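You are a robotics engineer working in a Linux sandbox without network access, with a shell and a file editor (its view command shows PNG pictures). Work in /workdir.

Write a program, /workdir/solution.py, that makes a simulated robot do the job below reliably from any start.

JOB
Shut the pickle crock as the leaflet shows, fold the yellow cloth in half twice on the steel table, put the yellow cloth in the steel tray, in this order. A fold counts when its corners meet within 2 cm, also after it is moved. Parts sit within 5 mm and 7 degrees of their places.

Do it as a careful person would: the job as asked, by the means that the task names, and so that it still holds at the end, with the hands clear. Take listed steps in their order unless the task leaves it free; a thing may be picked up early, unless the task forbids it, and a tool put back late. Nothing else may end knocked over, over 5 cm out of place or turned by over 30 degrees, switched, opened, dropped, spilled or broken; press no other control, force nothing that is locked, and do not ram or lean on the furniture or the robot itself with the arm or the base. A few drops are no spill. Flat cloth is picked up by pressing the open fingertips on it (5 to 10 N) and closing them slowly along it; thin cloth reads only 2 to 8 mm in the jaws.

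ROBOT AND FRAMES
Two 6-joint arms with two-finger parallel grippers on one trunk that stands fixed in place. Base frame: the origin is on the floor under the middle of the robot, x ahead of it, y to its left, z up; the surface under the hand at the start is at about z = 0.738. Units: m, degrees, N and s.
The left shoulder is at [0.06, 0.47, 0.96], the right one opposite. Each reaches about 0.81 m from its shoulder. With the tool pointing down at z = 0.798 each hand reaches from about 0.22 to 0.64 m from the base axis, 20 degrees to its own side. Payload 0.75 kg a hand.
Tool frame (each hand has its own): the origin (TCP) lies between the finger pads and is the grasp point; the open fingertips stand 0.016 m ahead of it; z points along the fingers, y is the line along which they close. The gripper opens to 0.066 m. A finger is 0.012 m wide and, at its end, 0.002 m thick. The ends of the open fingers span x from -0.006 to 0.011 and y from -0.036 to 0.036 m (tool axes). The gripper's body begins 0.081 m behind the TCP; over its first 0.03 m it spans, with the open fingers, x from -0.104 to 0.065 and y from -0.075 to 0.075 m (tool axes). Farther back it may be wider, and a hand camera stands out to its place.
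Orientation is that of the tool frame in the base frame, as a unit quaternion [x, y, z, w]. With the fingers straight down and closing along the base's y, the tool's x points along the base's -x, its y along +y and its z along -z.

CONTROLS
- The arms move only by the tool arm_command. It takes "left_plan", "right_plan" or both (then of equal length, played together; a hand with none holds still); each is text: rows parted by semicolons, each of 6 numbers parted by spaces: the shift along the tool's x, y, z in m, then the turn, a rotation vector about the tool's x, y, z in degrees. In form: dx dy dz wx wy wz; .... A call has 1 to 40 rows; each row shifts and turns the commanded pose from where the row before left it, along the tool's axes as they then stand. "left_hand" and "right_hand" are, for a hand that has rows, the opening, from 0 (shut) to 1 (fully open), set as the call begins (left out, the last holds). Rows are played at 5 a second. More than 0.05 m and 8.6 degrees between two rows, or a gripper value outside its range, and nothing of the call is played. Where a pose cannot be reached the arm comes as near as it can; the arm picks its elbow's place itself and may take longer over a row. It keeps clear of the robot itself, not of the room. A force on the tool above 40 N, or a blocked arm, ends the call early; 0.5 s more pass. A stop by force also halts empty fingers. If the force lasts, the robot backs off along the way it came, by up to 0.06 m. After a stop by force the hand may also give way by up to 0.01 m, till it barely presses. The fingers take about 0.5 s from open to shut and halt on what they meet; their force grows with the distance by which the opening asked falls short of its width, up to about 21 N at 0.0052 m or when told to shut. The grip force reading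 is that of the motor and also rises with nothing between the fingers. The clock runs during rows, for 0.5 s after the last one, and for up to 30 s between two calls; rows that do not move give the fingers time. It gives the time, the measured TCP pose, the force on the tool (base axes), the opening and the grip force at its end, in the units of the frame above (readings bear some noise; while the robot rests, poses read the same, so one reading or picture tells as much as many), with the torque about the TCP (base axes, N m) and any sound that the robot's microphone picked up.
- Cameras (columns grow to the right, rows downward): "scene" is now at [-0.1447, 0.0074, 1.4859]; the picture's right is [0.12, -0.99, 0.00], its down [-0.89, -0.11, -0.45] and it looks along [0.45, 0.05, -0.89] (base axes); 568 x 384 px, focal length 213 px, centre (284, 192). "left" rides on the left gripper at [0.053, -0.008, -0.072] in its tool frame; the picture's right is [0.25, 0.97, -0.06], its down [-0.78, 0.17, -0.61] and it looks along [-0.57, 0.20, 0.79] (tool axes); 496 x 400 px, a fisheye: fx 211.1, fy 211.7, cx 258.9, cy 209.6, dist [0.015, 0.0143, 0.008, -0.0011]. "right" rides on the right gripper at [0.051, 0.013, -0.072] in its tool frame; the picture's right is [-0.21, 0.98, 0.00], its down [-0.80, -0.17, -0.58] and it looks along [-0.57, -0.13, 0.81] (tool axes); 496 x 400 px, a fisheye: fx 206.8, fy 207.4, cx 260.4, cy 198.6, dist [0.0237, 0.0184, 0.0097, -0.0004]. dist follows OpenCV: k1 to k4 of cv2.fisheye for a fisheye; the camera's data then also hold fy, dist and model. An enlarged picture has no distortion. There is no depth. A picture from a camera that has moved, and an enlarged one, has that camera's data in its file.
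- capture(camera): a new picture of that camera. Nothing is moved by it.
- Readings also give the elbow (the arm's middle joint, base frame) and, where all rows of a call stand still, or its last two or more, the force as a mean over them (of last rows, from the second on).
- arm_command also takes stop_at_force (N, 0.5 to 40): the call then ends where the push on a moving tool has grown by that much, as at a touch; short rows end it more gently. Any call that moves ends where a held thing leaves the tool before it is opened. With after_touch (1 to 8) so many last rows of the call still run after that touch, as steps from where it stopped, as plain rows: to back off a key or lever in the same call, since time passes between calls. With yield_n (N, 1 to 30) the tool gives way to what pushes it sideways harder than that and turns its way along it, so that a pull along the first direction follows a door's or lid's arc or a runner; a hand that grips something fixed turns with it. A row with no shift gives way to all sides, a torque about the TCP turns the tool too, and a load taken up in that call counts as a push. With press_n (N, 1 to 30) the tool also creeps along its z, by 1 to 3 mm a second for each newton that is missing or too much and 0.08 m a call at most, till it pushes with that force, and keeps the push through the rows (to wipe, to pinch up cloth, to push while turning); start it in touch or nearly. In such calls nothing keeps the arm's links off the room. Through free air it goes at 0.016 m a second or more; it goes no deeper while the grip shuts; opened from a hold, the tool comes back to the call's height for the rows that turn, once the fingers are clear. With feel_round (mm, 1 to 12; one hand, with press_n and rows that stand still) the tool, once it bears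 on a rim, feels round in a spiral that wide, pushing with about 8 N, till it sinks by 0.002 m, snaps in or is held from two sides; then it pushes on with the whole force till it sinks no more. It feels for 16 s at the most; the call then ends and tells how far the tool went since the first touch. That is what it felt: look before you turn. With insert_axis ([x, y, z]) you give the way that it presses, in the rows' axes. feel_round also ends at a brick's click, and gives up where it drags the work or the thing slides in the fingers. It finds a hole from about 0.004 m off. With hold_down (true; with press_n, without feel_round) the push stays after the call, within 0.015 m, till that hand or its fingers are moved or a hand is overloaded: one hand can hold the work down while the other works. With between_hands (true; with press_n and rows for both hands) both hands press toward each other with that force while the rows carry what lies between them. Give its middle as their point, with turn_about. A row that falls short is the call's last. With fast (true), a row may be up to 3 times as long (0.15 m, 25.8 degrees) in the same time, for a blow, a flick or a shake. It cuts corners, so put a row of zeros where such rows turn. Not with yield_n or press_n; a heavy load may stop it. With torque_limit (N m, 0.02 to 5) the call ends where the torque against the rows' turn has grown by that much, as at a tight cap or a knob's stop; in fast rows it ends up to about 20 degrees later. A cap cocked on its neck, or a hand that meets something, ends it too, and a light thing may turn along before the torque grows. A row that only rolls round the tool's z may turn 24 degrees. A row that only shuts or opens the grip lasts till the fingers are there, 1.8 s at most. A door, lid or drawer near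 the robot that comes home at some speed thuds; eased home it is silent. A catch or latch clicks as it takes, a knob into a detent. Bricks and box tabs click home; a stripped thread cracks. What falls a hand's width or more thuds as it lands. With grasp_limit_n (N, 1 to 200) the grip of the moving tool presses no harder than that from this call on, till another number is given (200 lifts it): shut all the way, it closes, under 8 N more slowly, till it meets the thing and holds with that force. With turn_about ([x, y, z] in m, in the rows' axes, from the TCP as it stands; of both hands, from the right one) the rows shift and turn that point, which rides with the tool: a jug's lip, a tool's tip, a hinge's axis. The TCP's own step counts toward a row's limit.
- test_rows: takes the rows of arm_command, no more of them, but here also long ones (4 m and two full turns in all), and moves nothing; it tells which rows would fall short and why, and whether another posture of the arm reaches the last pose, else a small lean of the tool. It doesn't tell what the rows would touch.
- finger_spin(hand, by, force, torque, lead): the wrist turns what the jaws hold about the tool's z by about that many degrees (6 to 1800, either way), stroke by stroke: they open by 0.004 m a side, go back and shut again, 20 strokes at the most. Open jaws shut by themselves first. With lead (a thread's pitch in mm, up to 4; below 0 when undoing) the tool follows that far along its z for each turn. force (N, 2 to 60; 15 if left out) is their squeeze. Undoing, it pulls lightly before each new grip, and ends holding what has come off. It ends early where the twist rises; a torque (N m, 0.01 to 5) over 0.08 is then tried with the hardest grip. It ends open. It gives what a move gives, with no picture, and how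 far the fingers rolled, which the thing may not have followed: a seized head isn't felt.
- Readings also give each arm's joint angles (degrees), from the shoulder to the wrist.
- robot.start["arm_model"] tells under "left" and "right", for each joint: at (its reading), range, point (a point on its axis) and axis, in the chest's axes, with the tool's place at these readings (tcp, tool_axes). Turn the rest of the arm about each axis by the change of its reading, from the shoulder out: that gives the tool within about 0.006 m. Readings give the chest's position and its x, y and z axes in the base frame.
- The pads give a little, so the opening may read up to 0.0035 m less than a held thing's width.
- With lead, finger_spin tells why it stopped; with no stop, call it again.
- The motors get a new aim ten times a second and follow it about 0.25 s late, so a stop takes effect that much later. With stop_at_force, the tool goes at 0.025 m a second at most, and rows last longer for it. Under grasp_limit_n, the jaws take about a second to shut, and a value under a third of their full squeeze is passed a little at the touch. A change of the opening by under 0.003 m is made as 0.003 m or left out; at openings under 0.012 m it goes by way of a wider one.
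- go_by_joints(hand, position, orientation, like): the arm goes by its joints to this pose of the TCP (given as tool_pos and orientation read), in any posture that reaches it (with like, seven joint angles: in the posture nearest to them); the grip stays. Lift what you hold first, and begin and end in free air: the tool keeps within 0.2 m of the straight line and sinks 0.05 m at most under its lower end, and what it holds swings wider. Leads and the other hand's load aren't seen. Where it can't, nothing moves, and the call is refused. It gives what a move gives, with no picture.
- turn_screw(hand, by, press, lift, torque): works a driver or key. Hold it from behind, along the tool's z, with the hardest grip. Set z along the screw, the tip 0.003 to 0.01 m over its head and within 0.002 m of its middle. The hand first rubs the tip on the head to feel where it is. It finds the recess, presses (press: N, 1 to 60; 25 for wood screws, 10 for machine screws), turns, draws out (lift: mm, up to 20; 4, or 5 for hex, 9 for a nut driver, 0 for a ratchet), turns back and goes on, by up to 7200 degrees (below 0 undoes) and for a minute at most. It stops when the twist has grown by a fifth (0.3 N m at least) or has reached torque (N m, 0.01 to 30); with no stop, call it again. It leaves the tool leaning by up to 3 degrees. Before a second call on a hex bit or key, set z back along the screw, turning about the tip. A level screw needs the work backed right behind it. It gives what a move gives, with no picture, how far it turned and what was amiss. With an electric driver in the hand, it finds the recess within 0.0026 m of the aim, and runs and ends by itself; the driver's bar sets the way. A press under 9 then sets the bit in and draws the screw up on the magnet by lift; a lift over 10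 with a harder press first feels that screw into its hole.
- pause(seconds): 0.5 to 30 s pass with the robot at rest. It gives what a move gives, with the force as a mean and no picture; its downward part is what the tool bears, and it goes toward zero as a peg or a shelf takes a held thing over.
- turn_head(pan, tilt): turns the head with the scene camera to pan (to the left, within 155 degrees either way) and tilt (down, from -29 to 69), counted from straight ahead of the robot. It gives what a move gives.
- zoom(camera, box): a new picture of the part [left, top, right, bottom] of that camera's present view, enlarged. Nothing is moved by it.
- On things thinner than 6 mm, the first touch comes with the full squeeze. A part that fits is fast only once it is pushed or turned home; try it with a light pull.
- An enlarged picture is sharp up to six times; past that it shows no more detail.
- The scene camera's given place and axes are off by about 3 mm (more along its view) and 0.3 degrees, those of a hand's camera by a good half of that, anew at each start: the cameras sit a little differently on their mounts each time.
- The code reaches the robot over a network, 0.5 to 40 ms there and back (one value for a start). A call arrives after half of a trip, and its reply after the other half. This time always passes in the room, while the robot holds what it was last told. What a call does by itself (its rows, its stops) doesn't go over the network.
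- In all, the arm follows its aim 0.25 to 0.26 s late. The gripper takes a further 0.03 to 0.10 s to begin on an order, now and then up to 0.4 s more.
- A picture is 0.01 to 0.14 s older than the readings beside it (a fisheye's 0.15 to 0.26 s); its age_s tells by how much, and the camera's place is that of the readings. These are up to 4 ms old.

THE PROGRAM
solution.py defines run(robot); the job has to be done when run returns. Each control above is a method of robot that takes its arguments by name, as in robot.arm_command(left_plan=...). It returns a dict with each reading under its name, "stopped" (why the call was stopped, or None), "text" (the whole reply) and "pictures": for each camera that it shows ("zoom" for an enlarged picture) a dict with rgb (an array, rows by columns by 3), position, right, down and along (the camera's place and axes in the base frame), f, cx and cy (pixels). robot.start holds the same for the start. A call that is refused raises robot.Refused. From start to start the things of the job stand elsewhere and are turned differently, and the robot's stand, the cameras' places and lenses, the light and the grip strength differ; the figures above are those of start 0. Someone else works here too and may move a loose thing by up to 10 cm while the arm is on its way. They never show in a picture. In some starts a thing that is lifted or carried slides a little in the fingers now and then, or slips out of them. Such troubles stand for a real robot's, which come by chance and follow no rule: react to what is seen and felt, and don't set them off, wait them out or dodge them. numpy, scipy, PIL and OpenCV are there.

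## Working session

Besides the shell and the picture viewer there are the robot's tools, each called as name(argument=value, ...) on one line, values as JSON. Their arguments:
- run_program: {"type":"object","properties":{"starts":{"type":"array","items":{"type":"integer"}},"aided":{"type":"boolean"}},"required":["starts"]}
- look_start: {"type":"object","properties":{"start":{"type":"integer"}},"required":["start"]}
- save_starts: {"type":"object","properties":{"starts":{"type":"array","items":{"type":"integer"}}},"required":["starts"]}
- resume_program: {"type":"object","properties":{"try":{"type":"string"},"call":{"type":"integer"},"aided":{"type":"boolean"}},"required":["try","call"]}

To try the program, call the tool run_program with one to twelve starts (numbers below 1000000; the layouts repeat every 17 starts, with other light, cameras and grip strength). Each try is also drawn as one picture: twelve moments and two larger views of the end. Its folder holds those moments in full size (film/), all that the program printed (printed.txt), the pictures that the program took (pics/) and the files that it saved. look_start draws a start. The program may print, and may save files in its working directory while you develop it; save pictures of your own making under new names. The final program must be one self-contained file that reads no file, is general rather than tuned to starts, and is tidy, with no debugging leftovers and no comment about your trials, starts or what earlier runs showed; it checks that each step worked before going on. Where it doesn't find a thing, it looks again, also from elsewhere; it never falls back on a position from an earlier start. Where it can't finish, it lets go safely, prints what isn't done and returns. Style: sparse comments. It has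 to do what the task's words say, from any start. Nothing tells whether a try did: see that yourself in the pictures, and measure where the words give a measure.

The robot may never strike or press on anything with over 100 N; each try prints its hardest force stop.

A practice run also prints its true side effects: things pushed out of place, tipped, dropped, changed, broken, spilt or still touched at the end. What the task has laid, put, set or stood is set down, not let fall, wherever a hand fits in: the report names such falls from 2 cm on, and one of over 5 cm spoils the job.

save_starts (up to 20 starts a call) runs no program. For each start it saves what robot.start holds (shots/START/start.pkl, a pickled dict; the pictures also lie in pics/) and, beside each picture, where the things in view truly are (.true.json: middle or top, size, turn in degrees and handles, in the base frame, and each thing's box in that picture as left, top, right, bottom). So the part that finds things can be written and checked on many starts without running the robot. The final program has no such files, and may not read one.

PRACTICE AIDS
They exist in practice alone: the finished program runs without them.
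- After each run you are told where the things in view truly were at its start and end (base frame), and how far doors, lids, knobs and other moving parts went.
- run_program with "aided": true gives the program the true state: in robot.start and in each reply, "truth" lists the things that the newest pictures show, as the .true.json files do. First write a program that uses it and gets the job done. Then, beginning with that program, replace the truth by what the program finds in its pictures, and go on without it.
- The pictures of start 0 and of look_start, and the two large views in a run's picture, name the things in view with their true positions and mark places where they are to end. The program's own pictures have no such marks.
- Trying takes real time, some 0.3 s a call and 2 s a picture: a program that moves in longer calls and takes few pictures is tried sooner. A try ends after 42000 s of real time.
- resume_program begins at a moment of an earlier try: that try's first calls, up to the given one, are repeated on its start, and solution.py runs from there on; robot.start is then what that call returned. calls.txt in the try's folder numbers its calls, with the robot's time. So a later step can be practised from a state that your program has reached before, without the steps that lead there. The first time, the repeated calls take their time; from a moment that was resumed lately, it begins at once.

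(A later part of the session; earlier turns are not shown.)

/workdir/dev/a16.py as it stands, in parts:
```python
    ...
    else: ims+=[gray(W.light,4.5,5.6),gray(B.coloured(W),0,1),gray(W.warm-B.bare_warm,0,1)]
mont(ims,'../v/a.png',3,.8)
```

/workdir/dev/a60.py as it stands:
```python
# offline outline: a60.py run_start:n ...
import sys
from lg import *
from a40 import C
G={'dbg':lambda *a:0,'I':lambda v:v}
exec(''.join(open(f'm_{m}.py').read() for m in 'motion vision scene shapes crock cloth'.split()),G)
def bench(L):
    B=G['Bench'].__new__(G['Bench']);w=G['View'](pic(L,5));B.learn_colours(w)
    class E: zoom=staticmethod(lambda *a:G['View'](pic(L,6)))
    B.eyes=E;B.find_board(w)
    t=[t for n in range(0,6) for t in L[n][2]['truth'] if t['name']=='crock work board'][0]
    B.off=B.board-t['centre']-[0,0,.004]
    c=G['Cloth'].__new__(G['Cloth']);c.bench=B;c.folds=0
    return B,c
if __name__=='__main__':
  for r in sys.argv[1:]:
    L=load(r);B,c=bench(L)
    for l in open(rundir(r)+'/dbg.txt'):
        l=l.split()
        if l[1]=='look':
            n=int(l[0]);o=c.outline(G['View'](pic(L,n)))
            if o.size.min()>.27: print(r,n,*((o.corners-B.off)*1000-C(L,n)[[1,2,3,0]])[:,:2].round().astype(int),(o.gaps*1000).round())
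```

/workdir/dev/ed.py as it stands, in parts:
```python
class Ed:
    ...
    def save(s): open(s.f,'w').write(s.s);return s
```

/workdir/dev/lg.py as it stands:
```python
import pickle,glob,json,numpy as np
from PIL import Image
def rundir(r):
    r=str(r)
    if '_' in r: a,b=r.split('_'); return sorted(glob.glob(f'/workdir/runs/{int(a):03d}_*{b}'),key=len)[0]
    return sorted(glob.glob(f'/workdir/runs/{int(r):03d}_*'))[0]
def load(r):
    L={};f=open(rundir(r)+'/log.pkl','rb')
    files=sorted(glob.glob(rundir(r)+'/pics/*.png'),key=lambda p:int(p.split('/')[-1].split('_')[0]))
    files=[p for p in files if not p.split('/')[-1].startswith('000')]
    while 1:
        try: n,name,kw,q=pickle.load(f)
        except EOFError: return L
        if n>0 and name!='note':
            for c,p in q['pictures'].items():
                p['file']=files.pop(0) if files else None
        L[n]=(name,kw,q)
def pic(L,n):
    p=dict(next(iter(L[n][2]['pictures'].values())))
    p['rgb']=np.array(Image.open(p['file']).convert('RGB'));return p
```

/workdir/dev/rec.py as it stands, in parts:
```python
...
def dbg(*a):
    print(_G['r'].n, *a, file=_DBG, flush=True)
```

run_program(starts=[51,54,55,64,65,66,67,73,74,75,76,43], aided=true)

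```text
start 51: the program ran to its end; ended at 532 s after 363 calls; force stops 0; side effects: none; picture: runs/088_start51/film.png
truly, at the start (base frame, m): wooden disc middle [0.398, 0.345, 0.767], turned -89.0 degrees; stone ring middle [0.528, 0.217, 0.755], turned -78.0 degrees; stone ring middle [0.599, 0.233, 0.752], turned -84.0 degrees; crock lid middle [0.32, 0.242, 0.767], turned -89.0 degrees; yellow cloth middle [0.428, -0.04, 0.739], its own corners [[0.29, 0.163, 0.739], [0.27, -0.233, 0.743], [0.568, -0.244, 0.739], [0.584, 0.153, 0.739]], 100% lying open; steel table top [0.585, -0.041, 0.738], turned -89.0 degrees; cloth tray top [0.464, -0.397, 0.742], turned -103.0 degrees; crock work board middle [0.423, 0.291, 0.742], turned -89.0 degrees; pickle crock middle [0.525, 0.335, 0.796], turned -89.0 degrees
truly, at the end (base frame, m): crock lid middle [0.526, 0.335, 0.859], turned -63.0 degrees; yellow cloth middle [0.464, -0.378, 0.748], its own corners [[0.559, -0.321, 0.745], [0.572, -0.322, 0.75], [0.569, -0.335, 0.754], [0.557, -0.314, 0.743]], 24% lying open; steel table top [0.585, -0.041, 0.738], turned -89.0 degrees; cloth tray top [0.464, -0.397, 0.742], turned -103.0 degrees; steel tray middle [0.464, -0.397, 0.749], turned -103.0 degrees; pickle crock middle [0.525, 0.335, 0.796], turned -89.0 degrees; crock work board middle [0.423, 0.291, 0.742], turned -89.0 degrees

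start 54: the program ran to its end; ended at 591 s after 396 calls; force stops 0; side effects: none; picture: runs/088_start54/film.png
truly, at the start (base frame, m): wooden disc middle [0.399, 0.475, 0.763], turned 176.0 degrees; stone ring middle [0.506, 0.306, 0.751], turned -91.0 degrees; stone ring middle [0.57, 0.291, 0.751], turned -165.0 degrees; crock lid middle [0.355, 0.323, 0.763], turned -85.0 degrees; yellow cloth middle [0.515, 0.042, 0.735], its own corners [[0.35, 0.224, 0.735], [0.387, -0.171, 0.739], [0.683, -0.14, 0.735], [0.644, 0.255, 0.736]], 100% lying open; steel table top [0.637, 0.058, 0.735], turned -85.0 degrees; cloth tray top [0.548, -0.274, 0.739], turned -81.0 degrees; pickle crock middle [0.553, 0.43, 0.792], turned -85.0 degrees; crock work board middle [0.454, 0.379, 0.739], turned -85.0 degrees
truly, at the end (base frame, m): crock lid middle [0.553, 0.43, 0.855], turned -63.0 degrees; yellow cloth middle [0.552, -0.278, 0.744], its own corners [[0.624, -0.191, 0.741], [0.634, -0.188, 0.743], [0.625, -0.197, 0.748], [0.625, -0.191, 0.739]], 23% lying open; steel table top [0.637, 0.058, 0.735], turned -85.0 degrees; cloth tray top [0.548, -0.274, 0.739], turned -81.0 degrees; pickle crock middle [0.553, 0.43, 0.792], turned -86.0 degrees; crock work board middle [0.454, 0.379, 0.739], turned -85.0 degrees
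Trying again: stopped in row 1 (left hand): the held thing left the tool; the commanded pose is now the measured one
Trying again: the cloth has bunched in the fingers

start 55: the program ran to its end; ended at 622 s after 411 calls; force stops 0; side effects: none; picture: runs/088_start55/film.png
truly, at the start (base frame, m): wooden disc middle [0.449, 0.383, 0.765], turned -85.0 degrees; stone ring middle [0.465, 0.249, 0.753], turned 122.0 degrees; stone ring middle [0.652, 0.248, 0.751], turned 105.0 degrees; crock lid middle [0.379, 0.274, 0.765], turned -85.0 degrees; yellow cloth middle [0.555, -0.011, 0.737], its own corners [[0.394, 0.175, 0.737], [0.422, -0.221, 0.741], [0.719, -0.196, 0.737], [0.687, 0.2, 0.737]], 100% lying open; steel table top [0.664, 0.012, 0.736], turned -85.0 degrees; cloth tray top [0.581, -0.352, 0.74], turned -100.0 degrees; crock work board middle [0.478, 0.33, 0.74], turned -85.0 degrees
truly, at the end (base frame, m): crock lid middle [0.578, 0.381, 0.857], turned -62.0 degrees; yellow cloth middle [0.572, -0.333, 0.745], its own corners [[0.671, -0.271, 0.743], [0.682, -0.277, 0.752], [0.668, -0.305, 0.75], [0.664, -0.264, 0.741]], 26% lying open; steel table top [0.664, 0.012, 0.736], turned -85.0 degrees; cloth tray top [0.581, -0.352, 0.74], turned -100.0 degrees; pickle crock middle [0.577, 0.382, 0.794], turned -84.0 degrees; crock work board middle [0.478, 0.33, 0.74], turned -85.0 degrees; steel tray middle [0.581, -0.352, 0.747], turned -100.0 degrees
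Trying again: stopped in row 5 (left hand): the held thing left the tool; the commanded pose is now the measured one
Trying again: stopped in row 4 (left hand): the held thing left the tool; the commanded pose is now the measured one

start 64: the program ran to its end; ended at 513 s after 349 calls; force stops 0; side effects: none; picture: runs/088_start64/film.png
truly, at the start (base frame, m): wooden disc middle [0.327, 0.364, 0.776], turned 174.0 degrees; stone ring middle [0.47, 0.175, 0.764], turned 171.0 degrees; stone ring middle [0.6, 0.15, 0.756], turned -88.0 degrees; crock lid middle [0.292, 0.224, 0.776], turned -88.0 degrees; yellow cloth middle [0.404, -0.069, 0.748], its own corners [[0.25, 0.122, 0.748], [0.263, -0.275, 0.752], [0.561, -0.261, 0.748], [0.544, 0.136, 0.748]], 100% lying open; steel table top [0.562, -0.053, 0.747], turned -88.0 degrees; cloth tray top [0.453, -0.405, 0.751], turned -96.0 degrees; pickle crock middle [0.495, 0.321, 0.805], turned -88.0 degrees; crock work board middle [0.394, 0.275, 0.751], turned -88.0 degrees; steel tray middle [0.453, -0.405, 0.758], turned -96.0 degrees
truly, at the end (base frame, m): crock lid middle [0.495, 0.322, 0.868], turned -60.0 degrees; yellow cloth middle [0.458, -0.408, 0.758], its own corners [[0.553, -0.35, 0.754], [0.563, -0.345, 0.759], [0.557, -0.35, 0.772], [0.555, -0.35, 0.752]], 25% lying open; steel table top [0.562, -0.053, 0.747], turned -88.0 degrees; cloth tray top [0.453, -0.405, 0.751], turned -96.0 degrees; steel tray middle [0.453, -0.405, 0.758], turned -96.0 degrees; pickle crock middle [0.495, 0.321, 0.805], turned -88.0 degrees; crock work board middle [0.394, 0.275, 0.751], turned -88.0 degrees

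start 65: the program ran to its end; ended at 123 s after 100 calls; force stops 0; side effects: none; picture: runs/088_start65/film.png
truly, at the start (base frame, m): wooden disc middle [0.376, 0.424, 0.762], turned -57.0 degrees; stone ring middle [0.636, 0.227, 0.742], turned 176.0 degrees; stone ring middle [0.467, 0.24, 0.75], turned 176.0 degrees; crock lid middle [0.315, 0.282, 0.762], turned -93.0 degrees; yellow cloth middle [0.383, -0.01, 0.734], its own corners [[0.251, 0.197, 0.734], [0.22, -0.198, 0.738], [0.517, -0.218, 0.734], [0.545, 0.178, 0.735]], 100% lying open; steel table top [0.558, -0.02, 0.734], turned -93.0 degrees; cloth tray top [0.372, -0.345, 0.737], turned -84.0 degrees; crock work board middle [0.422, 0.323, 0.737], turned -93.0 degrees; pickle crock middle [0.527, 0.359, 0.791], turned -93.0 degrees; steel tray middle [0.372, -0.345, 0.744], turned -84.0 degrees; pickle crock leaflet middle [0.743, -0.065, 0.866], turned -84.0 degrees
truly, at the end (base frame, m): wooden disc middle [0.376, 0.424, 0.762], turned -57.0 degrees; stone ring middle [0.636, 0.227, 0.742], turned 176.0 degrees; stone ring middle [0.467, 0.24, 0.75], turned 176.0 degrees; crock lid middle [0.315, 0.282, 0.762], turned -93.0 degrees; yellow cloth middle [0.383, -0.01, 0.734], its own corners [[0.251, 0.197, 0.734], [0.22, -0.198, 0.738], [0.517, -0.218, 0.734], [0.545, 0.178, 0.735]], 100% lying open; steel table top [0.558, -0.02, 0.734], turned -93.0 degrees; cloth tray top [0.372, -0.345, 0.737], turned -84.0 degrees; steel tray middle [0.372, -0.345, 0.744], turned -84.0 degrees; crock work board middle [0.422, 0.323, 0.737], turned -93.0 degrees; pickle crock middle [0.527, 0.359, 0.791], turned -93.0 degrees
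truly, parts that move: door lever turns from 0 (shut) to 40 (open) degrees: -0 at the start, -0 to -0 on the way, -0 at the end
Trying again: the wooden disc is not where it was
Trying again: the wooden disc is not where it was
Trying again: the wooden disc is not in sight
Trying again: the wooden disc is not in sight
Trying again: the wooden disc is not in sight
Trying again: the wooden disc is not in sight

start 66: the program ran to its end; ended at 531 s after 366 calls; force stops 0; side effects: none; picture: runs/088_start66/film.png
truly, at the start (base frame, m): wooden disc middle [0.378, 0.405, 0.765], turned -88.0 degrees; stone ring middle [0.437, 0.264, 0.753], turned -109.0 degrees; stone ring middle [0.518, 0.269, 0.753], turned -73.0 degrees; crock lid middle [0.302, 0.3, 0.765], turned -88.0 degrees; yellow cloth middle [0.397, 0.006, 0.737], its own corners [[0.24, 0.195, 0.737], [0.259, -0.201, 0.741], [0.556, -0.184, 0.737], [0.534, 0.214, 0.738]], 100% lying open; steel table top [0.572, 0.022, 0.736], turned -88.0 degrees; cloth tray top [0.424, -0.313, 0.74], turned -85.0 degrees; pickle crock middle [0.505, 0.396, 0.794], turned -88.0 degrees; crock work board middle [0.404, 0.351, 0.74], turned -88.0 degrees; steel tray middle [0.424, -0.313, 0.747], turned -85.0 degrees; pickle crock leaflet middle [0.732, -0.032, 0.869], turned -85.0 degrees
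truly, at the end (base frame, m): crock lid middle [0.506, 0.397, 0.857], turned -61.0 degrees; yellow cloth middle [0.428, -0.323, 0.746], its own corners [[0.506, -0.241, 0.743], [0.516, -0.242, 0.75], [0.508, -0.251, 0.753], [0.508, -0.244, 0.741]], 24% lying open; steel table top [0.572, 0.022, 0.736], turned -88.0 degrees; cloth tray top [0.424, -0.313, 0.74], turned -85.0 degrees; pickle crock middle [0.506, 0.396, 0.794], turned -88.0 degrees; crock work board middle [0.404, 0.351, 0.74], turned -88.0 degrees; steel tray middle [0.424, -0.313, 0.747], turned -85.0 degrees
Trying again: the wooden disc is not well in the fingers

start 67: the program ran to its end; ended at 583 s after 382 calls; force stops 0; side effects: none; picture: runs/088_start67/film.png
truly, at the start (base frame, m): wooden disc middle [0.464, 0.429, 0.771], turned -78.0 degrees; stone ring middle [0.56, 0.26, 0.759], turned -91.0 degrees; stone ring middle [0.733, 0.344, 0.751], turned -164.0 degrees; crock lid middle [0.418, 0.288, 0.771], turned -91.0 degrees; yellow cloth middle [0.513, -0.01, 0.743], its own corners [[0.376, 0.194, 0.743], [0.355, -0.202, 0.747], [0.653, -0.215, 0.743], [0.67, 0.183, 0.744]], 100% lying open; steel table top [0.671, -0.006, 0.743], turned -91.0 degrees; cloth tray top [0.503, -0.324, 0.747], turned -89.0 degrees; crock work board middle [0.523, 0.333, 0.747], turned -91.0 degrees; pickle crock middle [0.627, 0.373, 0.8], turned -91.0 degrees; steel tray middle [0.503, -0.324, 0.754], turned -89.0 degrees
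truly, at the end (base frame, m): crock lid middle [0.618, 0.373, 0.863], turned -75.0 degrees; yellow cloth middle [0.51, -0.332, 0.752], its own corners [[0.599, -0.249, 0.749], [0.604, -0.262, 0.755], [0.588, -0.273, 0.756], [0.592, -0.258, 0.747]], 24% lying open; steel table top [0.671, -0.006, 0.743], turned -91.0 degrees; cloth tray top [0.503, -0.324, 0.747], turned -89.0 degrees; steel tray middle [0.503, -0.324, 0.754], turned -89.0 degrees; crock work board middle [0.523, 0.333, 0.747], turned -91.0 degrees; pickle crock middle [0.619, 0.372, 0.8], turned -90.0 degrees
Trying again: the hand cannot get at the stone ring

start 73: the program ran to its end; ended at 514 s after 345 calls; force stops 0; side effects: none; picture: runs/088_start73/film.png
truly, at the start (base frame, m): wooden disc middle [0.353, 0.369, 0.775], turned -75.0 degrees; stone ring middle [0.469, 0.216, 0.763], turned -86.0 degrees; stone ring middle [0.568, 0.213, 0.763], turned -21.0 degrees; crock lid middle [0.326, 0.231, 0.775], turned -86.0 degrees; yellow cloth middle [0.465, -0.062, 0.747], its own corners [[0.312, 0.13, 0.747], [0.324, -0.267, 0.751], [0.622, -0.254, 0.747], [0.606, 0.143, 0.748]], 100% lying open; steel table top [0.605, -0.038, 0.746], turned -86.0 degrees; cloth tray top [0.459, -0.4, 0.75], turned -92.0 degrees; crock work board middle [0.426, 0.285, 0.75], turned -86.0 degrees; pickle crock middle [0.526, 0.334, 0.804], turned -86.0 degrees; pickle crock leaflet middle [0.733, -0.114, 0.879], turned -83.0 degrees; steel tray middle [0.459, -0.4, 0.757], turned -92.0 degrees
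truly, at the end (base frame, m): crock lid middle [0.526, 0.334, 0.867], turned -60.0 degrees; yellow cloth middle [0.437, -0.406, 0.757], its own corners [[0.509, -0.321, 0.753], [0.521, -0.319, 0.761], [0.512, -0.326, 0.76], [0.511, -0.321, 0.751]], 25% lying open; steel table top [0.605, -0.038, 0.746], turned -86.0 degrees; cloth tray top [0.459, -0.4, 0.75], turned -92.0 degrees; steel tray middle [0.459, -0.4, 0.757], turned -92.0 degrees; pickle crock middle [0.526, 0.334, 0.804], turned -86.0 degrees; crock work board middle [0.426, 0.285, 0.75], turned -86.0 degrees
Trying again: the pickle crock is not where it was

start 74: the program ran to its end; ended at 683 s after 454 calls; force stops 0; side effects: none; picture: runs/088_start74/film.png
truly, at the start (base frame, m): wooden disc middle [0.354, 0.387, 0.771], turned -78.0 degrees; stone ring middle [0.524, 0.215, 0.76], turned -93.0 degrees; stone ring middle [0.597, 0.224, 0.76], turned -164.0 degrees; crock lid middle [0.369, 0.231, 0.772], turned -84.0 degrees; yellow cloth middle [0.543, -0.055, 0.744], its own corners [[0.38, 0.129, 0.744], [0.412, -0.267, 0.748], [0.709, -0.239, 0.744], [0.676, 0.15, 0.744]], 100% lying open; steel table top [0.655, -0.031, 0.743], turned -84.0 degrees; cloth tray top [0.577, -0.367, 0.747], turned -89.0 degrees; crock work board middle [0.468, 0.287, 0.747], turned -84.0 degrees; pickle crock middle [0.566, 0.339, 0.801], turned -84.0 degrees
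truly, at the end (base frame, m): crock lid middle [0.567, 0.34, 0.864], turned -61.0 degrees; yellow cloth middle [0.582, -0.374, 0.754], its own corners [[0.672, -0.303, 0.749], [0.678, -0.303, 0.754], [0.663, -0.296, 0.758], [0.674, -0.306, 0.748]], 24% lying open; steel table top [0.655, -0.031, 0.743], turned -84.0 degrees; cloth tray top [0.577, -0.367, 0.747], turned -89.0 degrees; pickle crock middle [0.566, 0.339, 0.801], turned -85.0 degrees; crock work board middle [0.468, 0.287, 0.747], turned -84.0 degrees; steel tray middle [0.577, -0.367, 0.754], turned -89.0 degrees
Trying again: the cloth has bunched in the fingers
Trying again: the cloth has bunched in the fingers

start 75: the program ran to its end; ended at 524 s after 352 calls; force stops 0; side effects: none; picture: runs/088_start75/film.png
truly, at the start (base frame, m): wooden disc middle [0.34, 0.374, 0.763], turned -16.0 degrees; stone ring middle [0.484, 0.213, 0.751], turned -84.0 degrees; stone ring middle [0.572, 0.192, 0.751], turned -179.0 degrees; crock lid middle [0.357, 0.229, 0.763], turned -85.0 degrees; yellow cloth middle [0.496, -0.047, 0.736], its own corners [[0.332, 0.136, 0.736], [0.366, -0.259, 0.739], [0.663, -0.231, 0.736], [0.626, 0.165, 0.736]], 100% lying open; steel table top [0.641, -0.035, 0.735], turned -85.0 degrees; cloth tray top [0.502, -0.391, 0.739], turned -77.0 degrees; crock work board middle [0.456, 0.285, 0.739], turned -85.0 degrees; pickle crock middle [0.555, 0.336, 0.792], turned -85.0 degrees; steel tray middle [0.502, -0.391, 0.746], turned -77.0 degrees
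truly, at the end (base frame, m): crock lid middle [0.557, 0.335, 0.855], turned -61.0 degrees; yellow cloth middle [0.51, -0.375, 0.745], its own corners [[0.578, -0.286, 0.741], [0.592, -0.285, 0.743], [0.587, -0.284, 0.752], [0.578, -0.287, 0.74]], 24% lying open; steel table top [0.641, -0.035, 0.735], turned -85.0 degrees; cloth tray top [0.502, -0.391, 0.739], turned -77.0 degrees; steel tray middle [0.502, -0.391, 0.746], turned -77.0 degrees; pickle crock middle [0.555, 0.336, 0.792], turned -85.0 degrees; crock work board middle [0.456, 0.285, 0.739], turned -85.0 degrees
Trying again: stopped in row 5 (left hand): the held thing left the tool; the commanded pose is now the measured one

start 76: the program ran to its end; ended at 632 s after 422 calls; force stops 0; side effects: none; picture: runs/088_start76/film.png
truly, at the start (base frame, m): wooden disc middle [0.459, 0.389, 0.765], turned -90.0 degrees; stone ring middle [0.471, 0.257, 0.752], turned 86.0 degrees; stone ring middle [0.642, 0.259, 0.752], turned 176.0 degrees; crock lid middle [0.379, 0.287, 0.764], turned -90.0 degrees; yellow cloth middle [0.495, -0.011, 0.737], its own corners [[0.352, 0.189, 0.737], [0.342, -0.207, 0.74], [0.64, -0.211, 0.737], [0.647, 0.186, 0.737]], 100% lying open; steel table top [0.638, -0.001, 0.736], turned -90.0 degrees; cloth tray top [0.502, -0.33, 0.74], turned -88.0 degrees; crock work board middle [0.483, 0.334, 0.74], turned -90.0 degrees; pickle crock middle [0.586, 0.376, 0.793], turned -90.0 degrees
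truly, at the end (base frame, m): crock lid middle [0.587, 0.377, 0.856], turned -66.0 degrees; yellow cloth middle [0.513, -0.339, 0.746], its own corners [[0.603, -0.264, 0.743], [0.603, -0.264, 0.749], [0.597, -0.277, 0.751], [0.603, -0.264, 0.741]], 23% lying open; steel table top [0.638, -0.001, 0.736], turned -90.0 degrees; cloth tray top [0.502, -0.33, 0.74], turned -88.0 degrees; crock work board middle [0.483, 0.334, 0.74], turned -90.0 degrees; pickle crock middle [0.586, 0.376, 0.793], turned -90.0 degrees; steel tray middle [0.502, -0.33, 0.747], turned -88.0 degrees
Trying again: the cloth has bunched in the fingers

start 43: the program ran to its end; ended at 589 s after 379 calls; force stops 0; side effects: none; picture: runs/088_start43/film.png
truly, at the start (base frame, m): wooden disc middle [0.426, 0.297, 0.767], turned -110.0 degrees; stone ring middle [0.441, 0.129, 0.755], turned -9.0 degrees; stone ring middle [0.627, 0.124, 0.751], turned 57.0 degrees; crock lid middle [0.338, 0.17, 0.767], turned -95.0 degrees; yellow cloth middle [0.425, -0.126, 0.739], its own corners [[0.296, 0.083, 0.739], [0.258, -0.312, 0.743], [0.555, -0.337, 0.739], [0.59, 0.059, 0.74]], 100% lying open; steel table top [0.569, -0.141, 0.738], turned -95.0 degrees; cloth tray top [0.423, -0.456, 0.742], turned -94.0 degrees; crock work board middle [0.446, 0.207, 0.742], turned -95.0 degrees; pickle crock middle [0.552, 0.239, 0.796], turned -95.0 degrees; steel tray middle [0.423, -0.456, 0.749], turned -94.0 degrees
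truly, at the end (base frame, m): crock lid middle [0.536, 0.239, 0.859], turned -75.0 degrees; yellow cloth middle [0.421, -0.465, 0.747], its own corners [[0.511, -0.399, 0.744], [0.521, -0.398, 0.748], [0.516, -0.407, 0.756], [0.512, -0.401, 0.743]], 24% lying open; steel table top [0.569, -0.141, 0.738], turned -95.0 degrees; cloth tray top [0.423, -0.456, 0.742], turned -94.0 degrees; steel tray middle [0.423, -0.456, 0.749], turned -94.0 degrees
Trying again: the hand cannot get at the stone ring
```

```bash
cd /workdir/dev; ./d3 088 51 54 55 64 65 66 67 73 74 75 76 43
```

```text
== 51 strip [2 -4 1] [-395 -6 1] [-395 -4 7] c [-2 2] trim [-4 5] [-1 0] pinch [4.6 4.6] [13 22] lifted [-1 18 1] [-2 19 7] c [4 2] seen [0 1] 1 seen [-4 0] 1 
  248 over [-34 -18 23] swept [-5 1 25] [6 2 19] ironed [7 3 14] [12 3 10] ironed [6 5 13] [12 5 8] 
  293 FOLD2 [1 -3] [6 5] [12 5] [3 8 13 1] 0.26 max 14 15 out 194 0.88 trim [0 -1] pinch [4.6] [5] out -1 0.88 
  363 TRAY [-2 7] [10 -14] [13 -1] [7 12 16 5] 0.24 max 24 27 [0 19] 0
== 54 strip [2 -2 0] [-391 1 0] [-390 5 4] c [-4 6] trim [-4 0] [-4 0] pinch [8.3 5.4] [20 7] 
  240 SETBACK the cloth has bunched in the fingers strip [1 -2 0] [-386 -1 0] [-384 3 7] c [-1 8] trim [-4 -1] [-4 0] pinch [4. 3.4] [17 11] lifted [2 22 1] [-6 23 8] c [-1 4] seen [0 -2] 1 seen [-2 0] 1 
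  287 over [-43 -29 20] swept [-12 -3 22] [8 4 12] ironed [0 0 9] [9 4 3] ironed [0 2 8] [9 5 1] 
  333 FOLD2 [2 -2] [0 2] [9 6] [2 1 8 0] 0.26 max 11 12 out 195 0.71 trim [0 0] pinch [4.1] [9] out -27 0.69 
  396 TRAY [1 0] [1 -6] [10 3] [6 8 13 4] 0.23 max 13 14 [4 -4] 0
== 55 strip [-6 0 1] [-400 -12 1] [-393 16 3] c [-9 0] trim [-4 1] [2 0] pinch [2.3 3.3] [22 4] lifted [0 -3 0] [-13 13 -4] c [6 1] seen [0 1] 1 seen [-5 0] 1 
  294 over [-31 -26 24] swept [-5 -27 7] [6 -4 21] ironed [-1 -25 14] [12 -1 14] ironed [25 4 11] [-2 14 11] 
  343 FOLD2 [-6 -1] [4 -25] [14 2] [3 11 11 1] 0.26 max 29 29 out 199 0.5 trim [0 2] pinch [4.6] [9] out -3 0.55 
  411 TRAY [-7 7] [-3 -34] [11 -6] [7 16 14 5] 0.26 max 41 42 [-9 19] 0
== 64 strip [4 -7 1] [-392 6 1] [-394 10 8] c [-2 6] trim [-2 6] [-1 0] pinch [3.1 9.1] [19 16] lifted [-1 10 -8] [-8 15 2] c [4 1] seen [0 2] 1 seen [3 0] 1 
  235 over [-48 -10 20] swept [-16 0 25] [3 9 19] ironed [4 2 20] [10 8 11] ironed [4 4 20] [9 12 7] 
  280 FOLD2 [2 -5] [4 4] [9 12] [2 7 20 1] 0.26 max 18 21 trim [0 0] pinch [6.2] [9] out -22 0.93 
  349 TRAY [2 0] [4 0] [10 5] [7 12 25 5] 0.25 max 11 20 [5 -3] 0
== 65 
  26 SETBACK the wooden disc is not where it was 
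  30 SETBACK the wooden disc is not where it was 
  44 SETBACK the wooden disc is not in sight 
  58 SETBACK the wooden disc is not in sight 
  72 SETBACK the wooden disc is not in sight 
  86 SETBACK the wooden disc is not in sight find:714 < put_in:921 < <lambda>:930 < persist:40 < shut:930 < main:1465 < run:1445 Setback('the wooden disc is not in sight')
== 66 strip [1 -6 1] [-371 -9 1] [-372 -6 7] c [-2 4] trim [-5 7] [-4 0] pinch [3.9 4.5] [17 16] lifted [-7 13 -4] [-7 15 2] c [6 6] seen [0 1] 1 seen [-5 0] 1 
  247 over [-38 -19 20] swept [-12 -4 19] [4 -2 17] ironed [-3 -2 14] [9 -2 10] ironed [-1 -1 13] [9 0 9] 
  292 FOLD2 [-1 -4] [-1 -1] [9 0] [3 9 13 1] 0.26 max 11 13 out 195 0.93 trim [0 0] pinch [4.5] [7] out -17 0.94 
  366 TRAY [2 -3] [2 -10] [10 -1] [7 14 17 5] 0.24 max 12 14 [4 -10] 0
== 67 strip [-25 -17 0] [-383 15 0] [-389 18 4] c [-3 5] trim [0 2] [-2 0] pinch [3. 4.] [21 12] lifted [-3 13 -5] [-5 16 2] c [3 0] seen [0 -1] 1 seen [3 0] 1 
  272 over [-49 -17 19] swept [-25 -10 8] [5 -8 8] ironed [-15 -11 8] [6 -7 7] ironed [-11 -11 5] [7 -6 5] 
  319 FOLD2 [-24 -21] [-12 -10] [7 -6] [0 5 5 0] 0.24 max 34 35 trim [0 1] pinch [3.7] [10] out -19 0.95 
  382 TRAY [-7 -9] [-11 -24] [5 -13] [6 12 13 4] 0.24 max 26 27 [7 -8] 0
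== 73 strip [-1 -9 2] [-330 5 1] [-333 11 8] c [-1 7] trim [0 1] [-2 0] pinch [3.4 9.9] [20 14] lifted [-4 8 8] [-6 17 2] c [5 8] seen [0 0] 1 seen [-2 0] 1 
  255 over [-37 -20 19] swept [-9 -9 9] [3 -1 23] ironed [-3 -8 7] [12 -2 13] ironed [-1 -5 10] [14 0 11] 
  299 FOLD2 [2 -8] [-1 -5] [14 -1] [3 11 10 1] 0.26 max 16 17 trim [0 2] pinch [6.5] [9] out -2 0.61 
  345 TRAY [2 0] [3 -5] [12 2] [7 15 14 5] 0.25 max 12 15 [-22 -6] 0
== 74 strip [-2 -7 7] [-343 6 1] [-350 -5 7] c [-8 0] trim [3 4] [-3 0] pinch [7.6 10.1] [17 11] 
  243 SETBACK the cloth has bunched in the fingers strip [-1 -7 7] [-331 2 10] [-341 -8 16] c [-2 -5] trim [13 4] [-1 0] pinch [10.1 2.8] [13 12] 
  281 SETBACK the cloth has bunched in the fingers strip [0 -7 8] [-331 -5 9] [-334 -11 23] c [6 6] trim [13 4] [-1 0] pinch [2.5 3.1] [19 10] lifted [-9 14 26] [-6 -9 42] c [1 0] seen [-1 6] 1 seen [9 1] 1 
  333 over [-41 -13 19] swept [-13 11 6] [7 0 8] ironed [13 12 10] [1 -7 7] ironed [-14 -11 10] [-1 7 6] 
  378 FOLD2 [2 -5] [-11 14] [7 1] [2 6 10 1] 0.27 max 23 25 out 198 0.88 trim [0 -3] pinch [3.4] [8] out -9 0.83 
  454 TRAY [2 -3] [-9 7] [6 0] [6 11 15 5] 0.24 max 17 18 [5 -7] 0
== 75 strip [3 -5 1] [-354 4 1] [-354 7 6] c [-1 5] trim [-3 3] [-2 0] pinch [2.7 4.3] [11 12] lifted [0 17 4] [3 14 37] c [5 6] seen [0 2] 1 seen [-4 0] 1 
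  247 over [-36 -14 21] swept [6 1 18] [18 -4 3] ironed [10 3 10] [16 -1 2] ironed [5 0 19] [14 -4 3] 
  296 FOLD2 [0 -5] [5 0] [14 -5] [2 3 19 1] 0.26 max 15 19 trim [-1 5] pinch [4.3] [9] out -11 0.69 
  352 TRAY [0 -1] [9 2] [14 1] [6 8 17 5] 0.24 max 14 15 [8 16] 0
== 76 strip [2 -4 1] [-349 -8 1] [-348 -4 6] c [0 4] trim [-7 0] [-1 0] pinch [6.1 3.4] [26 14] 
  242 SETBACK the cloth has bunched in the fingers strip [2 -4 1] [-340 -14 1] [-343 -5 4] c [1 9] trim [-3 0] [-2 0] pinch [5.3 3.4] [22 13] lifted [-8 15 -4] [-19 19 3] c [5 4] seen [0 -2] 1 seen [0 0] 1 
  295 over [-33 -22 20] swept [-18 -7 20] [0 2 16] ironed [-4 -6 11] [3 3 9] ironed [-3 -6 10] [4 3 8] 
  342 FOLD2 [2 -2] [-2 -6] [4 3] [2 8 10 1] 0.26 max 11 11 out 200 0.79 trim [0 0] pinch [7.2] [7] out -22 0.71 
  422 TRAY [0 0] [-6 -13] [0 0] [7 13 15 5] 0.23 max 14 17 [11 -9] 0
== 43 strip [2 -5 1] [-382 8 1] [-383 11 6] c [0 3] trim [-5 6] [1 0] pinch [4.1 4.9] [20 15] lifted [-3 14 -1] [-11 14 6] c [6 6] seen [0 2] 1 seen [-1 0] 1 
  273 over [-35 -16 19] swept [-13 0 18] [5 6 14] ironed [-4 0 13] [7 6 8] ironed [-1 2 13] [7 8 5] 
  320 FOLD2 [2 -5] [-1 2] [6 8] [2 5 13 1] 0.26 max 14 14 out 199 0.71 trim [0 1] pinch [5.1] [15] out -20 0.72 
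  379 TRAY [1 -2] [5 -8] [10 1] [6 10 18 5] 0.24 max 10 15 [-2 -9] 0
```

```bash
cd /workdir/dev; cat m_shapes.py; sed -n 1,150p m_crock.py; head -12 ../runs/088_start65/dbg.txt | cut -c1-140
```

```text
# ---------------------------------------------------------------- the crock's parts

@dataclass(frozen=True)
class Shape:
    """A turned thing. Each of its edges is (circles of radius and height, map, is a bore)."""
    name: str
    radius: float
    height: float
    likeness: float
    edges: tuple
    grip_width: float = 0.0
    grip_height: float = 0.0


DISC = Shape("wooden disc", 0.0385, 0.041, 0.68, ((((0.0385, 0.0055), (0.0385, 0.001)), "warm", False),), 0.0146, 0.03)
RING = Shape("stone ring", 0.024, 0.017, 0.2,
             ((((0.024, 0.0085), (0.024, 0.0155), (0.024, 0.0015), (0.0225, 0.017)), "stone", False),), 0.0464, 0.0145)
LID = Shape("crock lid", 0.048, 0.041, 0.72, ((((0.048, 0.011), (0.048, 0.0065)), "warm", False),), 0.0246, 0.034)
CROCK = Shape("pickle crock", 0.055, 0.099, 0.35, ((((0.047, 0.097), (0.0516, 0.072), (0.054, 0.058)), "warm", False),
                                                   (((0.0402, 0.0955), (0.0402, 0.098)), "warm", True)))
SHUT_CROCK = Shape("shut crock", 0.055, 0.133, 0.3,
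                   ((((0.048, 0.103), (0.0516, 0.072), (0.054, 0.056)), "warm", False),))


@dataclass
class Thing:
    shape: Shape
    foot: np.ndarray
    axis: np.ndarray

    def at(self, height):
        return self.foot + height * self.axis

    @property
    def tilt(self):
        return length(self.axis[:2])


def spot(view, shape, centre, span, bare):
    """Places around `centre` where the picture looks like the shape, the likeliest first."""
    (((radius, height), *_), kind, _), cell = shape.edges[0], 0.002
    points = grid(centre + height * UP, 0, *np.add(span, 0.06), cell)
    pixels = view.pixel(points)
    image = view.stone if kind == "stone" else np.clip((view.warm - bare - 0.15) / 0.2, 0, 1)
    top = sample(image, pixels) * view.shows(pixels)
    out = length(grid(np.zeros(3), 0, 0.07, 0.07, cell)[1:, 1:]) - radius

    def band(low, high):
        kernel = (out > low) & (out < high)
        return cv2.filter2D(top, -1, kernel / kernel.sum())

    core, rim, around = band(-1, -0.01), band(-0.007, -0.001), band(0.003, 0.01)
    score = np.minimum(rim - around, rim - band(-0.018, -0.009) if shape is CROCK else 2 * core - 1 if kind == "warm" else core)
    peaks = (score == ndi.maximum_filter(score, 21)) & (score > shape.likeness)
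    return list(points[peaks][np.argsort(-score[peaks])] - height * UP)


def fit_thing(view, guess, spread, reach):
    """Fits the outline; `spread` bounds shift, rise and tilt, `reach` is how far off the edges may be."""
    def placed(x):
        return Thing(guess.shape, x[:3], Rot.from_rotvec([*x[3:], 0]).apply(guess.axis))

    def model(x, _):
        thing = placed(x)
        return [(*round_edge(view, thing.foot, thing.axis, profile, bore), kind) for profile, kind, bore in guess.shape.edges]

    reaches = [max(round(share * reach * view.scale), 4) for share in (1, 0.5, 0.25, 0.15)]
    x, share = fit_edges([view], model, [*guess.foot, 0, 0], np.repeat(spread, [2, 1, 2]), reaches)
    return placed(x), share


# ---------------------------------------------------------------- shutting the crock

PAD = np.array([0.002, 0.0, 0.008])
UPRIGHT_REACH = 0.56
MOST_LEAN_IN_CROCK = 0.3
FINGER_DEPTH = 0.006
SEATS = ((DISC, -0.045), (RING, -0.039), (RING, -0.022), (LID, -0.007))


class Crock:
    """Puts the parts in as the leaflet shows. `held` is the part in the hand, in the tool's frame."""

    def __init__(self, bench):
        self.bench, self.body, self.eyes = bench, bench.body, bench.eyes
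        self.arm = self.body.left if bench.board[1] > 0 else self.body.right
        self.clear_height = bench.board[2] + 0.18
        self.places = {shape: [] for shape in (CROCK, DISC, RING, LID)}
        self.held = self.home = None
        self.seated, self.misses = [], []

    def lean_for(self, point):
        return np.arcsin(np.clip((length(level(point - self.arm.shoulder)) - UPRIGHT_REACH) / HAND_LENGTH, 0, 0.53))

    def above(self, point, z):
        pos, rot = at_height(point, z), attitude(self.arm.bearing(point), self.lean_for(point))
        return self.arm.within_reach(pos, rot), rot

    def travel(self, pos, rot, **options):
        """Goes over everything on the table to a pose."""
        arm = self.arm
        path = [(arm.within_reach(at_height(p, max(p[2], self.clear_height)), r), r) for p, r in ((arm.pos, arm.rot), (pos, rot))]
        self.body.move({arm: path + [(pos, rot)]}, 0.12 if self.held else 0.2, rest=2, **options)

    def views(self):
        self.bench.park([self.arm])
        yield self.eyes.zoom(self.bench.board + [0.03, 0, 0], 0.3)
        for offset in product((0.22, 0.06, -0.1), (-0.07, 0.07), [0]):
            point = self.bench.board + offset
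            self.travel(*self.above(point, self.clear_height + 0.05))
            yield self.eyes.zoom(point, 0.15, self.arm)

    def find(self, wanted):
        """Notes where all things lie, from one viewpoint after another until the wanted one shows."""
        for view in self.views():
            for shape in self.places:
                found = spot(view, shape, self.bench.board + [0.05, 0, 0], (0.3, 0.22), self.bench.bare_warm)
                found = [p for p in found if sum(length(p - miss) < 0.004 for miss in self.misses) < 2]
                for crock in self.places[CROCK] if shape is not CROCK else ():
                    mouth = crock + CROCK.height * UP
                    found = [p for p in found if length(view.point(view.pixel(p + 0.008 * UP), mouth[2]) - mouth) > 0.046]
                if found or shape is not CROCK or shape is wanted:
                    self.places[shape] = found[:2 if shape is RING and len(self.seated) < 2 else 1]
            dbg('find', wanted.name[-4:], *[I(p[:2]) for p in self.places[wanted]])
            if self.places[wanted] and self.places[CROCK]:
                return min(self.places[wanted], key=lambda p: length(p - self.arm.shoulder))
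        raise Setback(f"the {wanted.name} is not in sight")

    def measure(self, shape, place):
        """Fits the thing near `place` in the hand camera's picture."""
        view = self.eyes.zoom(place + shape.edges[0][0][0][1] * UP, shape.radius + 0.045, self.arm)
        found = spot(view, shape, place, (0.02, 0.02), self.bench.bare_warm)
        if found:
            guess = Thing(shape, min(found, key=lambda p: length(p - place)), UP)
            astride = -0.004 < self.bench.off_board(guess.foot) < shape.radius + 0.002
            thing, share = max((fit_thing(view, guess, (0.01, 0.003, 0.08 if astride else 0.003), reach)
                                for reach in (0.005, 0.01)), key=lambda fit: fit[1])
            spy_thing('measure', thing, share)
            if share > 0.3:
                return thing
        self.misses.append(place)
        raise Setback(f"the {shape.name} is not where it was")

    def gaps(self, pos, rot, skip=None):
        """The room between a hand at this pose and the table, the board and each thing but the one at `skip`."""
        if not (self.arm.reaches(pos, rot) and self.arm.reaches(pos + 0.05 * UP, rot)):
            return np.zeros(1)
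        points, bench = pos + rot.apply(HAND_POINTS), self.bench
        gaps = [points[:, 2] - bench.table + 0.006, np.maximum(bench.off_board(points), points[:, 2] - bench.board[2] + 0.008)]
        gaps += [np.maximum(length(level(points - place)) - shape.radius, points[:, 2] - place[2] - shape.height)
                 for shape, places in self.places.items() for place in places
                 if skip is None or length(level(place - skip)) > 0.04]
        return np.min(gaps, axis=1)

    def plan_grasp(self, thing):
        """The pose that reaches the part with most room, and leans least from what the crock will need."""
        need, best = self.lean_for(self.places[CROCK][0]), (np.inf, None)
        for turn, lean in product(np.radians(np.arange(-135, 136, 15)), need + np.radians(np.arange(-20, 50, 4))):
            rot = swing(UP, thing.axis) * attitude(self.arm.bearing(thing.foot) + turn, lean)
            pos = thing.at(thing.shape.grip_height + 0.002 * abs(lean)) - rot.apply(PAD)
            gaps = self.gaps(pos, rot, thing.foot)
            cost = 0.1 * abs(turn) + abs(lean - need) + 0.3 * (lean < need - 0.01) + 60 * np.maximum(0.018 - gaps, 0)[2:].sum()
            if gaps.min() > 0.005 and cost < best[0]:
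                best = cost, (pos, rot)
        return best[1]

    def pick(self, shape, place):
        arm = self.arm
        self.travel(*self.above(place, self.clear_height - 0.04), opening=FULL_OPENING)
        thing = self.measure(shape, place)
        grasp = self.plan_grasp(thing)
        if not grasp:
            self.make_way(thing)
            raise Setback(f"the hand cannot get at the {shape.name}")
        pos, rot = grasp
        self.travel(pos + 0.045 * UP, rot)
        first, thing = thing, self.measure(shape, thing.foot)
        if length(level(thing.foot - first.foot)) > 0.012:
            raise Setback(f"the {shape.name} has moved")
        pos = pos + thing.foot - first.foot
        self.body.settle({arm: (pos + 0.004 * UP, rot)})
        self.body.shift({arm: min(pos[2] - arm.pos[2], 0) * UP}, rest=1)
        spy_grasp(thing, arm.pos - pos)
        self.body.grip([arm], shape.grip_width + 0.008, 2)
        self.body.grip([arm], 0, 4)
        self.check_grip(shape)
        self.hold(Thing(shape, thing.foot, first.axis))
        self.body.move({arm: [(pos + 0.05 * UP, rot)]}, 0.06)

    def hold(self, thing):
        back = self.arm.rot.inv()
        self.held = Thing(thing.shape, back.apply(thing.foot - self.arm.pos), back.apply(thing.axis))

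    def check_grip(self, shape):
        if abs(self.arm.width - shape.grip_width) > 0.004:
            raise Setback(f"the {shape.name} is not well in the fingers")

    def measure_held(self):
        arm, held = self.arm, self.held
        self.check_grip(held.shape)
        guess = Thing(held.shape, arm.pos + arm.rot.apply(held.foot), arm.rot.apply(held.axis))
        thing, share = fit_thing(self.eyes.zoom(guess.at(0.008), held.shape.radius + 0.016, arm), guess, (0.004, 0.004, 0.05), 0.008)
        spy_thing('held', thing, share, I(thing.foot - guess.foot), round(arm.width * 1000, 1))
        if share < 0.3:
            raise Setback(f"the {held.shape.name} has shifted in the fingers")
        self.hold(thing)

    def standing(self, foot, turn=0.0):
        """The pose at which the held part stands upright on `foot`, or as nearly as the hand can lean."""
        rot = attitude(self.arm.bearing(foot) + turn)
        lean = swing(rot.apply(self.held.axis), UP).as_rotvec()
        rot = Rot.from_rotvec(unit(lean) * min(length(lean), 0.7)) * rot
        return foot - rot.apply(self.held.foot), rot

    def lower(self, foot, least, most, turn=0.0):
        """Takes the held part down from `foot` until something bears it; tells whether it got `least` far."""
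        arm, (pos, rot) = self.arm, self.standing(foot, turn)
        self.body.settle({arm: (pos, rot)}, 0.0012, 6)
        spy_over(self.held, arm.pos - pos)
22 calib 0.51 [-3.5 -4.2 -0.8] 5.6
24 find disc [376 420]
26 SETBACK the wooden disc is not where it was
28 find disc [376 420]
30 SETBACK the wooden disc is not where it was
32 find disc
34 find disc
36 find disc
38 find disc
40 find disc
42 find disc
44 find disc
```

```bash
cd /workdir/dev; sed -n 150,280p m_crock.py; cat > a61.py <<'E'
from a60 import *
from scipy.spatial.transform import Rotation as Rot
import cv2
L=load('088_start65');B,c=bench(L);print('bare',B.bare_warm)
out=[]
for r,n in(('088_start65',24),('088_start65',26),('088_start73',int([l for l in open(rundir('088_start73')+'/dbg.txt') if 'SETBACK' in l][0].split()[0]))):
    v=G['View'](pic(load(r),n));print(np.percentile(v.warm,[10,33,50,70,90,97]).round(2))
    w=np.repeat((np.clip((v.warm-B.bare_warm-.15)/.2,0,1)*255).astype(np.uint8)[...,None],3,2)
    out.append(cv2.resize(np.vstack([v.rgb,w]),(400,720)))
Image.fromarray(np.hstack(out)).save('../v/a.png')
E
python a61.py
```

```text
        spy_over(self.held, arm.pos - pos)
        free = arm.force
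        for _ in range(int(most / 0.003) + 6):
            depth, felt = pos[2] - arm.pos[2], arm.force - free
            if felt[2] > (3 if depth > least else 9) or depth > most:
                break
            step = np.clip(level(felt) / 4000, -0.001, 0.001) - 0.0025 * UP if felt[2] > 1 else -0.004 * UP
            self.body.shift({arm: step}, 0.02, rest=2)
        dbg('lower', I(arm.pos - pos), I(least), arm.force - free)
        return pos[2] - arm.pos[2] > least

    def release(self, opening=FULL_OPENING):
        arm, self.held = self.arm, None
        self.body.grip([arm], opening, 4)
        out = 0.005 * direction(arm.bearing(arm.pos))
        self.body.move({arm: [(arm.pos + out + up * UP, arm.rot) for up in (0.02, 0.07)]}, 0.06)

    def put_aside(self):
        """Stands the held part on the freest spot of the board."""
        radius = self.held.shape.radius
        spots = grid(self.bench.board, self.bench.board_yaw, 0.155 - radius, 0.1 - radius, 0.015).reshape(-1, 3)
        room = [length(level(spots - place)) - shape.radius - 0.04 * (shape is CROCK)
                for shape, places in self.places.items() for place in places]
        room.append(0.2 - abs(length(level(spots - self.arm.shoulder)) - 0.42))
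        for foot, turn in product(spots[np.argsort(-np.min(room, axis=0))], (0, -0.7, 0.7, -1.4, 1.4)):
            if self.gaps(*self.standing(foot, turn)).min() > 0.007:
                self.travel(*self.standing(foot + 0.04 * UP, turn))
                self.lower(foot + 0.008 * UP, 0.0, 0.02, turn)
                self.release(0.06)
                return foot
        raise Setback("there is no free spot on the board")

    def make_way(self, thing):
        """Draws the crock nearer by its rim, if it bars the way to the thing."""
        arm, place = self.arm, self.places[CROCK][0]
        for way in np.outer((-0.03, -0.05, -0.07), direction(self.bench.board_yaw)):
            self.places[CROCK] = [place + way]
            if self.plan_grasp(thing):
                break
        else:
            return
        self.travel(*self.above(place, self.clear_height))
        rot = attitude(arm.bearing(place), self.lean_for(place))
        crock = self.measure(CROCK, place)
        self.home = crock.foot if self.home is None else self.home
        rim = crock.at(CROCK.height - 0.008) + rot.apply([0, -0.044 * arm.side, 0])
        self.travel(rim + 0.045 * UP, rot, opening=0.026)
        self.body.settle({arm: (rim, rot)})
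        self.body.grip([arm], 0, 4)
        if arm.width > 0.004:
            self.body.move({arm: [(rim + step, rot) for step in (0.045 * UP, way + 0.045 * UP, way + 0.012 * UP)]}, 0.03, rest=2)
        self.release(0.026)

    def see_shut(self, place):
        """Where the crock stands, provided that its mouth shows the lid's colour all over."""
        for view in self.views():
            for guess in (place, *spot(view, SHUT_CROCK, place, (0.06, 0.06), self.bench.bare_warm)):
                crock, share = fit_thing(view, Thing(SHUT_CROCK, guess, UP), (0.02, 0.0002, 0.001), 0.03)
                mouth = view.pixel(grid(crock.at(CROCK.height), 0, 0.03, 0.03, 0.003))
                dbg('shut', I(crock.foot - place), share, np.mean(sample(view.warm, mouth) > self.bench.bare_warm + 0.3))
                if share > 0.6 and np.mean(sample(view.warm, mouth) > self.bench.bare_warm + 0.3) > 0.85:
                    return crock.foot
        raise Setback("the lid is not seen on the crock")

    def push_home(self, place):
        """Slides the crock back to where it stood with both fingertips, low on its side."""
        way = level(self.home - place)
        roll = np.copysign(0.25, heading(way) - self.arm.bearing(place))
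        rot = Rot.from_rotvec(roll * unit(way)) * attitude(heading(way), 0.55)
        tips = place + 0.031 * UP - 0.052 * unit(way)
        self.travel(tips - 0.03 * unit(way), rot, opening=0.05)
        self.body.move({self.arm: [(tips + way, rot), (tips - 0.02 * unit(way), rot)]}, 0.03)
        return self.see_shut(self.home)

    def sight_crock(self):
        """Holds the part beside the crock's rim, where the hand camera sees both."""
        place = self.places[CROCK][0]
        out = place - self.arm.shoulder
        beside = self.arm.shoulder + Rot.from_euler("z", 0.11 * self.arm.side / length(level(out))).apply(out)
        self.travel(*self.standing(beside + (CROCK.height + 0.03) * UP))
        self.measure_held()
        crock = self.measure(CROCK, place)
        self.places[CROCK] = [crock.foot]
        return crock

    def insert(self):
        """Lowers the held part into the crock; tells whether it got to the depth where it belongs."""
        shape, rim = self.held.shape, self.sight_crock().at(CROCK.height)
        seat = SEATS[len(self.seated)][1]
        if shape is RING:
            entry, most = level(self.seated[0]) / 2, FINGER_DEPTH + self.held.foot[2]
            least = min(-seat, most) - 0.005
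        else:
            entry, most = 0.005 * UP, 0.015 - seat
            least = (0.0035 if shape is LID else 0.0) - seat
        if not self.lower(rim + entry, least, most):
            return False
        self.check_grip(shape)
        self.seated.append(self.arm.pos + self.arm.rot.apply(self.held.foot) - rim)
        self.release(0.053)
        return True

    def empty_hand(self):
        if self.held and self.arm.width > 0.004:
            self.find(CROCK)
            self.put_aside()
        elif self.arm.width < 0.05:
            self.release()

    def put_in(self, count):
        """Puts in the next part, unless that many are in."""
        self.empty_hand()
        if len(self.seated) >= count:
            return
        shape = SEATS[count - 1][0]
        self.pick(shape, self.find(shape))
        if self.held.tilt > MOST_LEAN_IN_CROCK or not self.arm.reaches(*self.standing(self.places[CROCK][0] + 0.13 * UP)):
            self.find(CROCK)
            self.pick(shape, self.put_aside())
        if not any(self.insert() for _ in range(2)):
            raise Setback(f"the {shape.name} does not go in")

    def shut(self):
        for count in range(1, len(SEATS) + 1):
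            persist(lambda: self.put_in(count), 7)
        place = self.see_shut(self.places[CROCK][0])
        for _ in range(3):
            if self.home is not None and length(level(place - self.home)) > 0.036:
                place = self.push_home(place)
bare 0.31870326
[0.3 0.3 0.4 0.5 1.  1.1]
[-0.   0.   0.   0.1  0.4  0.5]
[-0.   0.   0.1  0.1  0.2  0.6]
```

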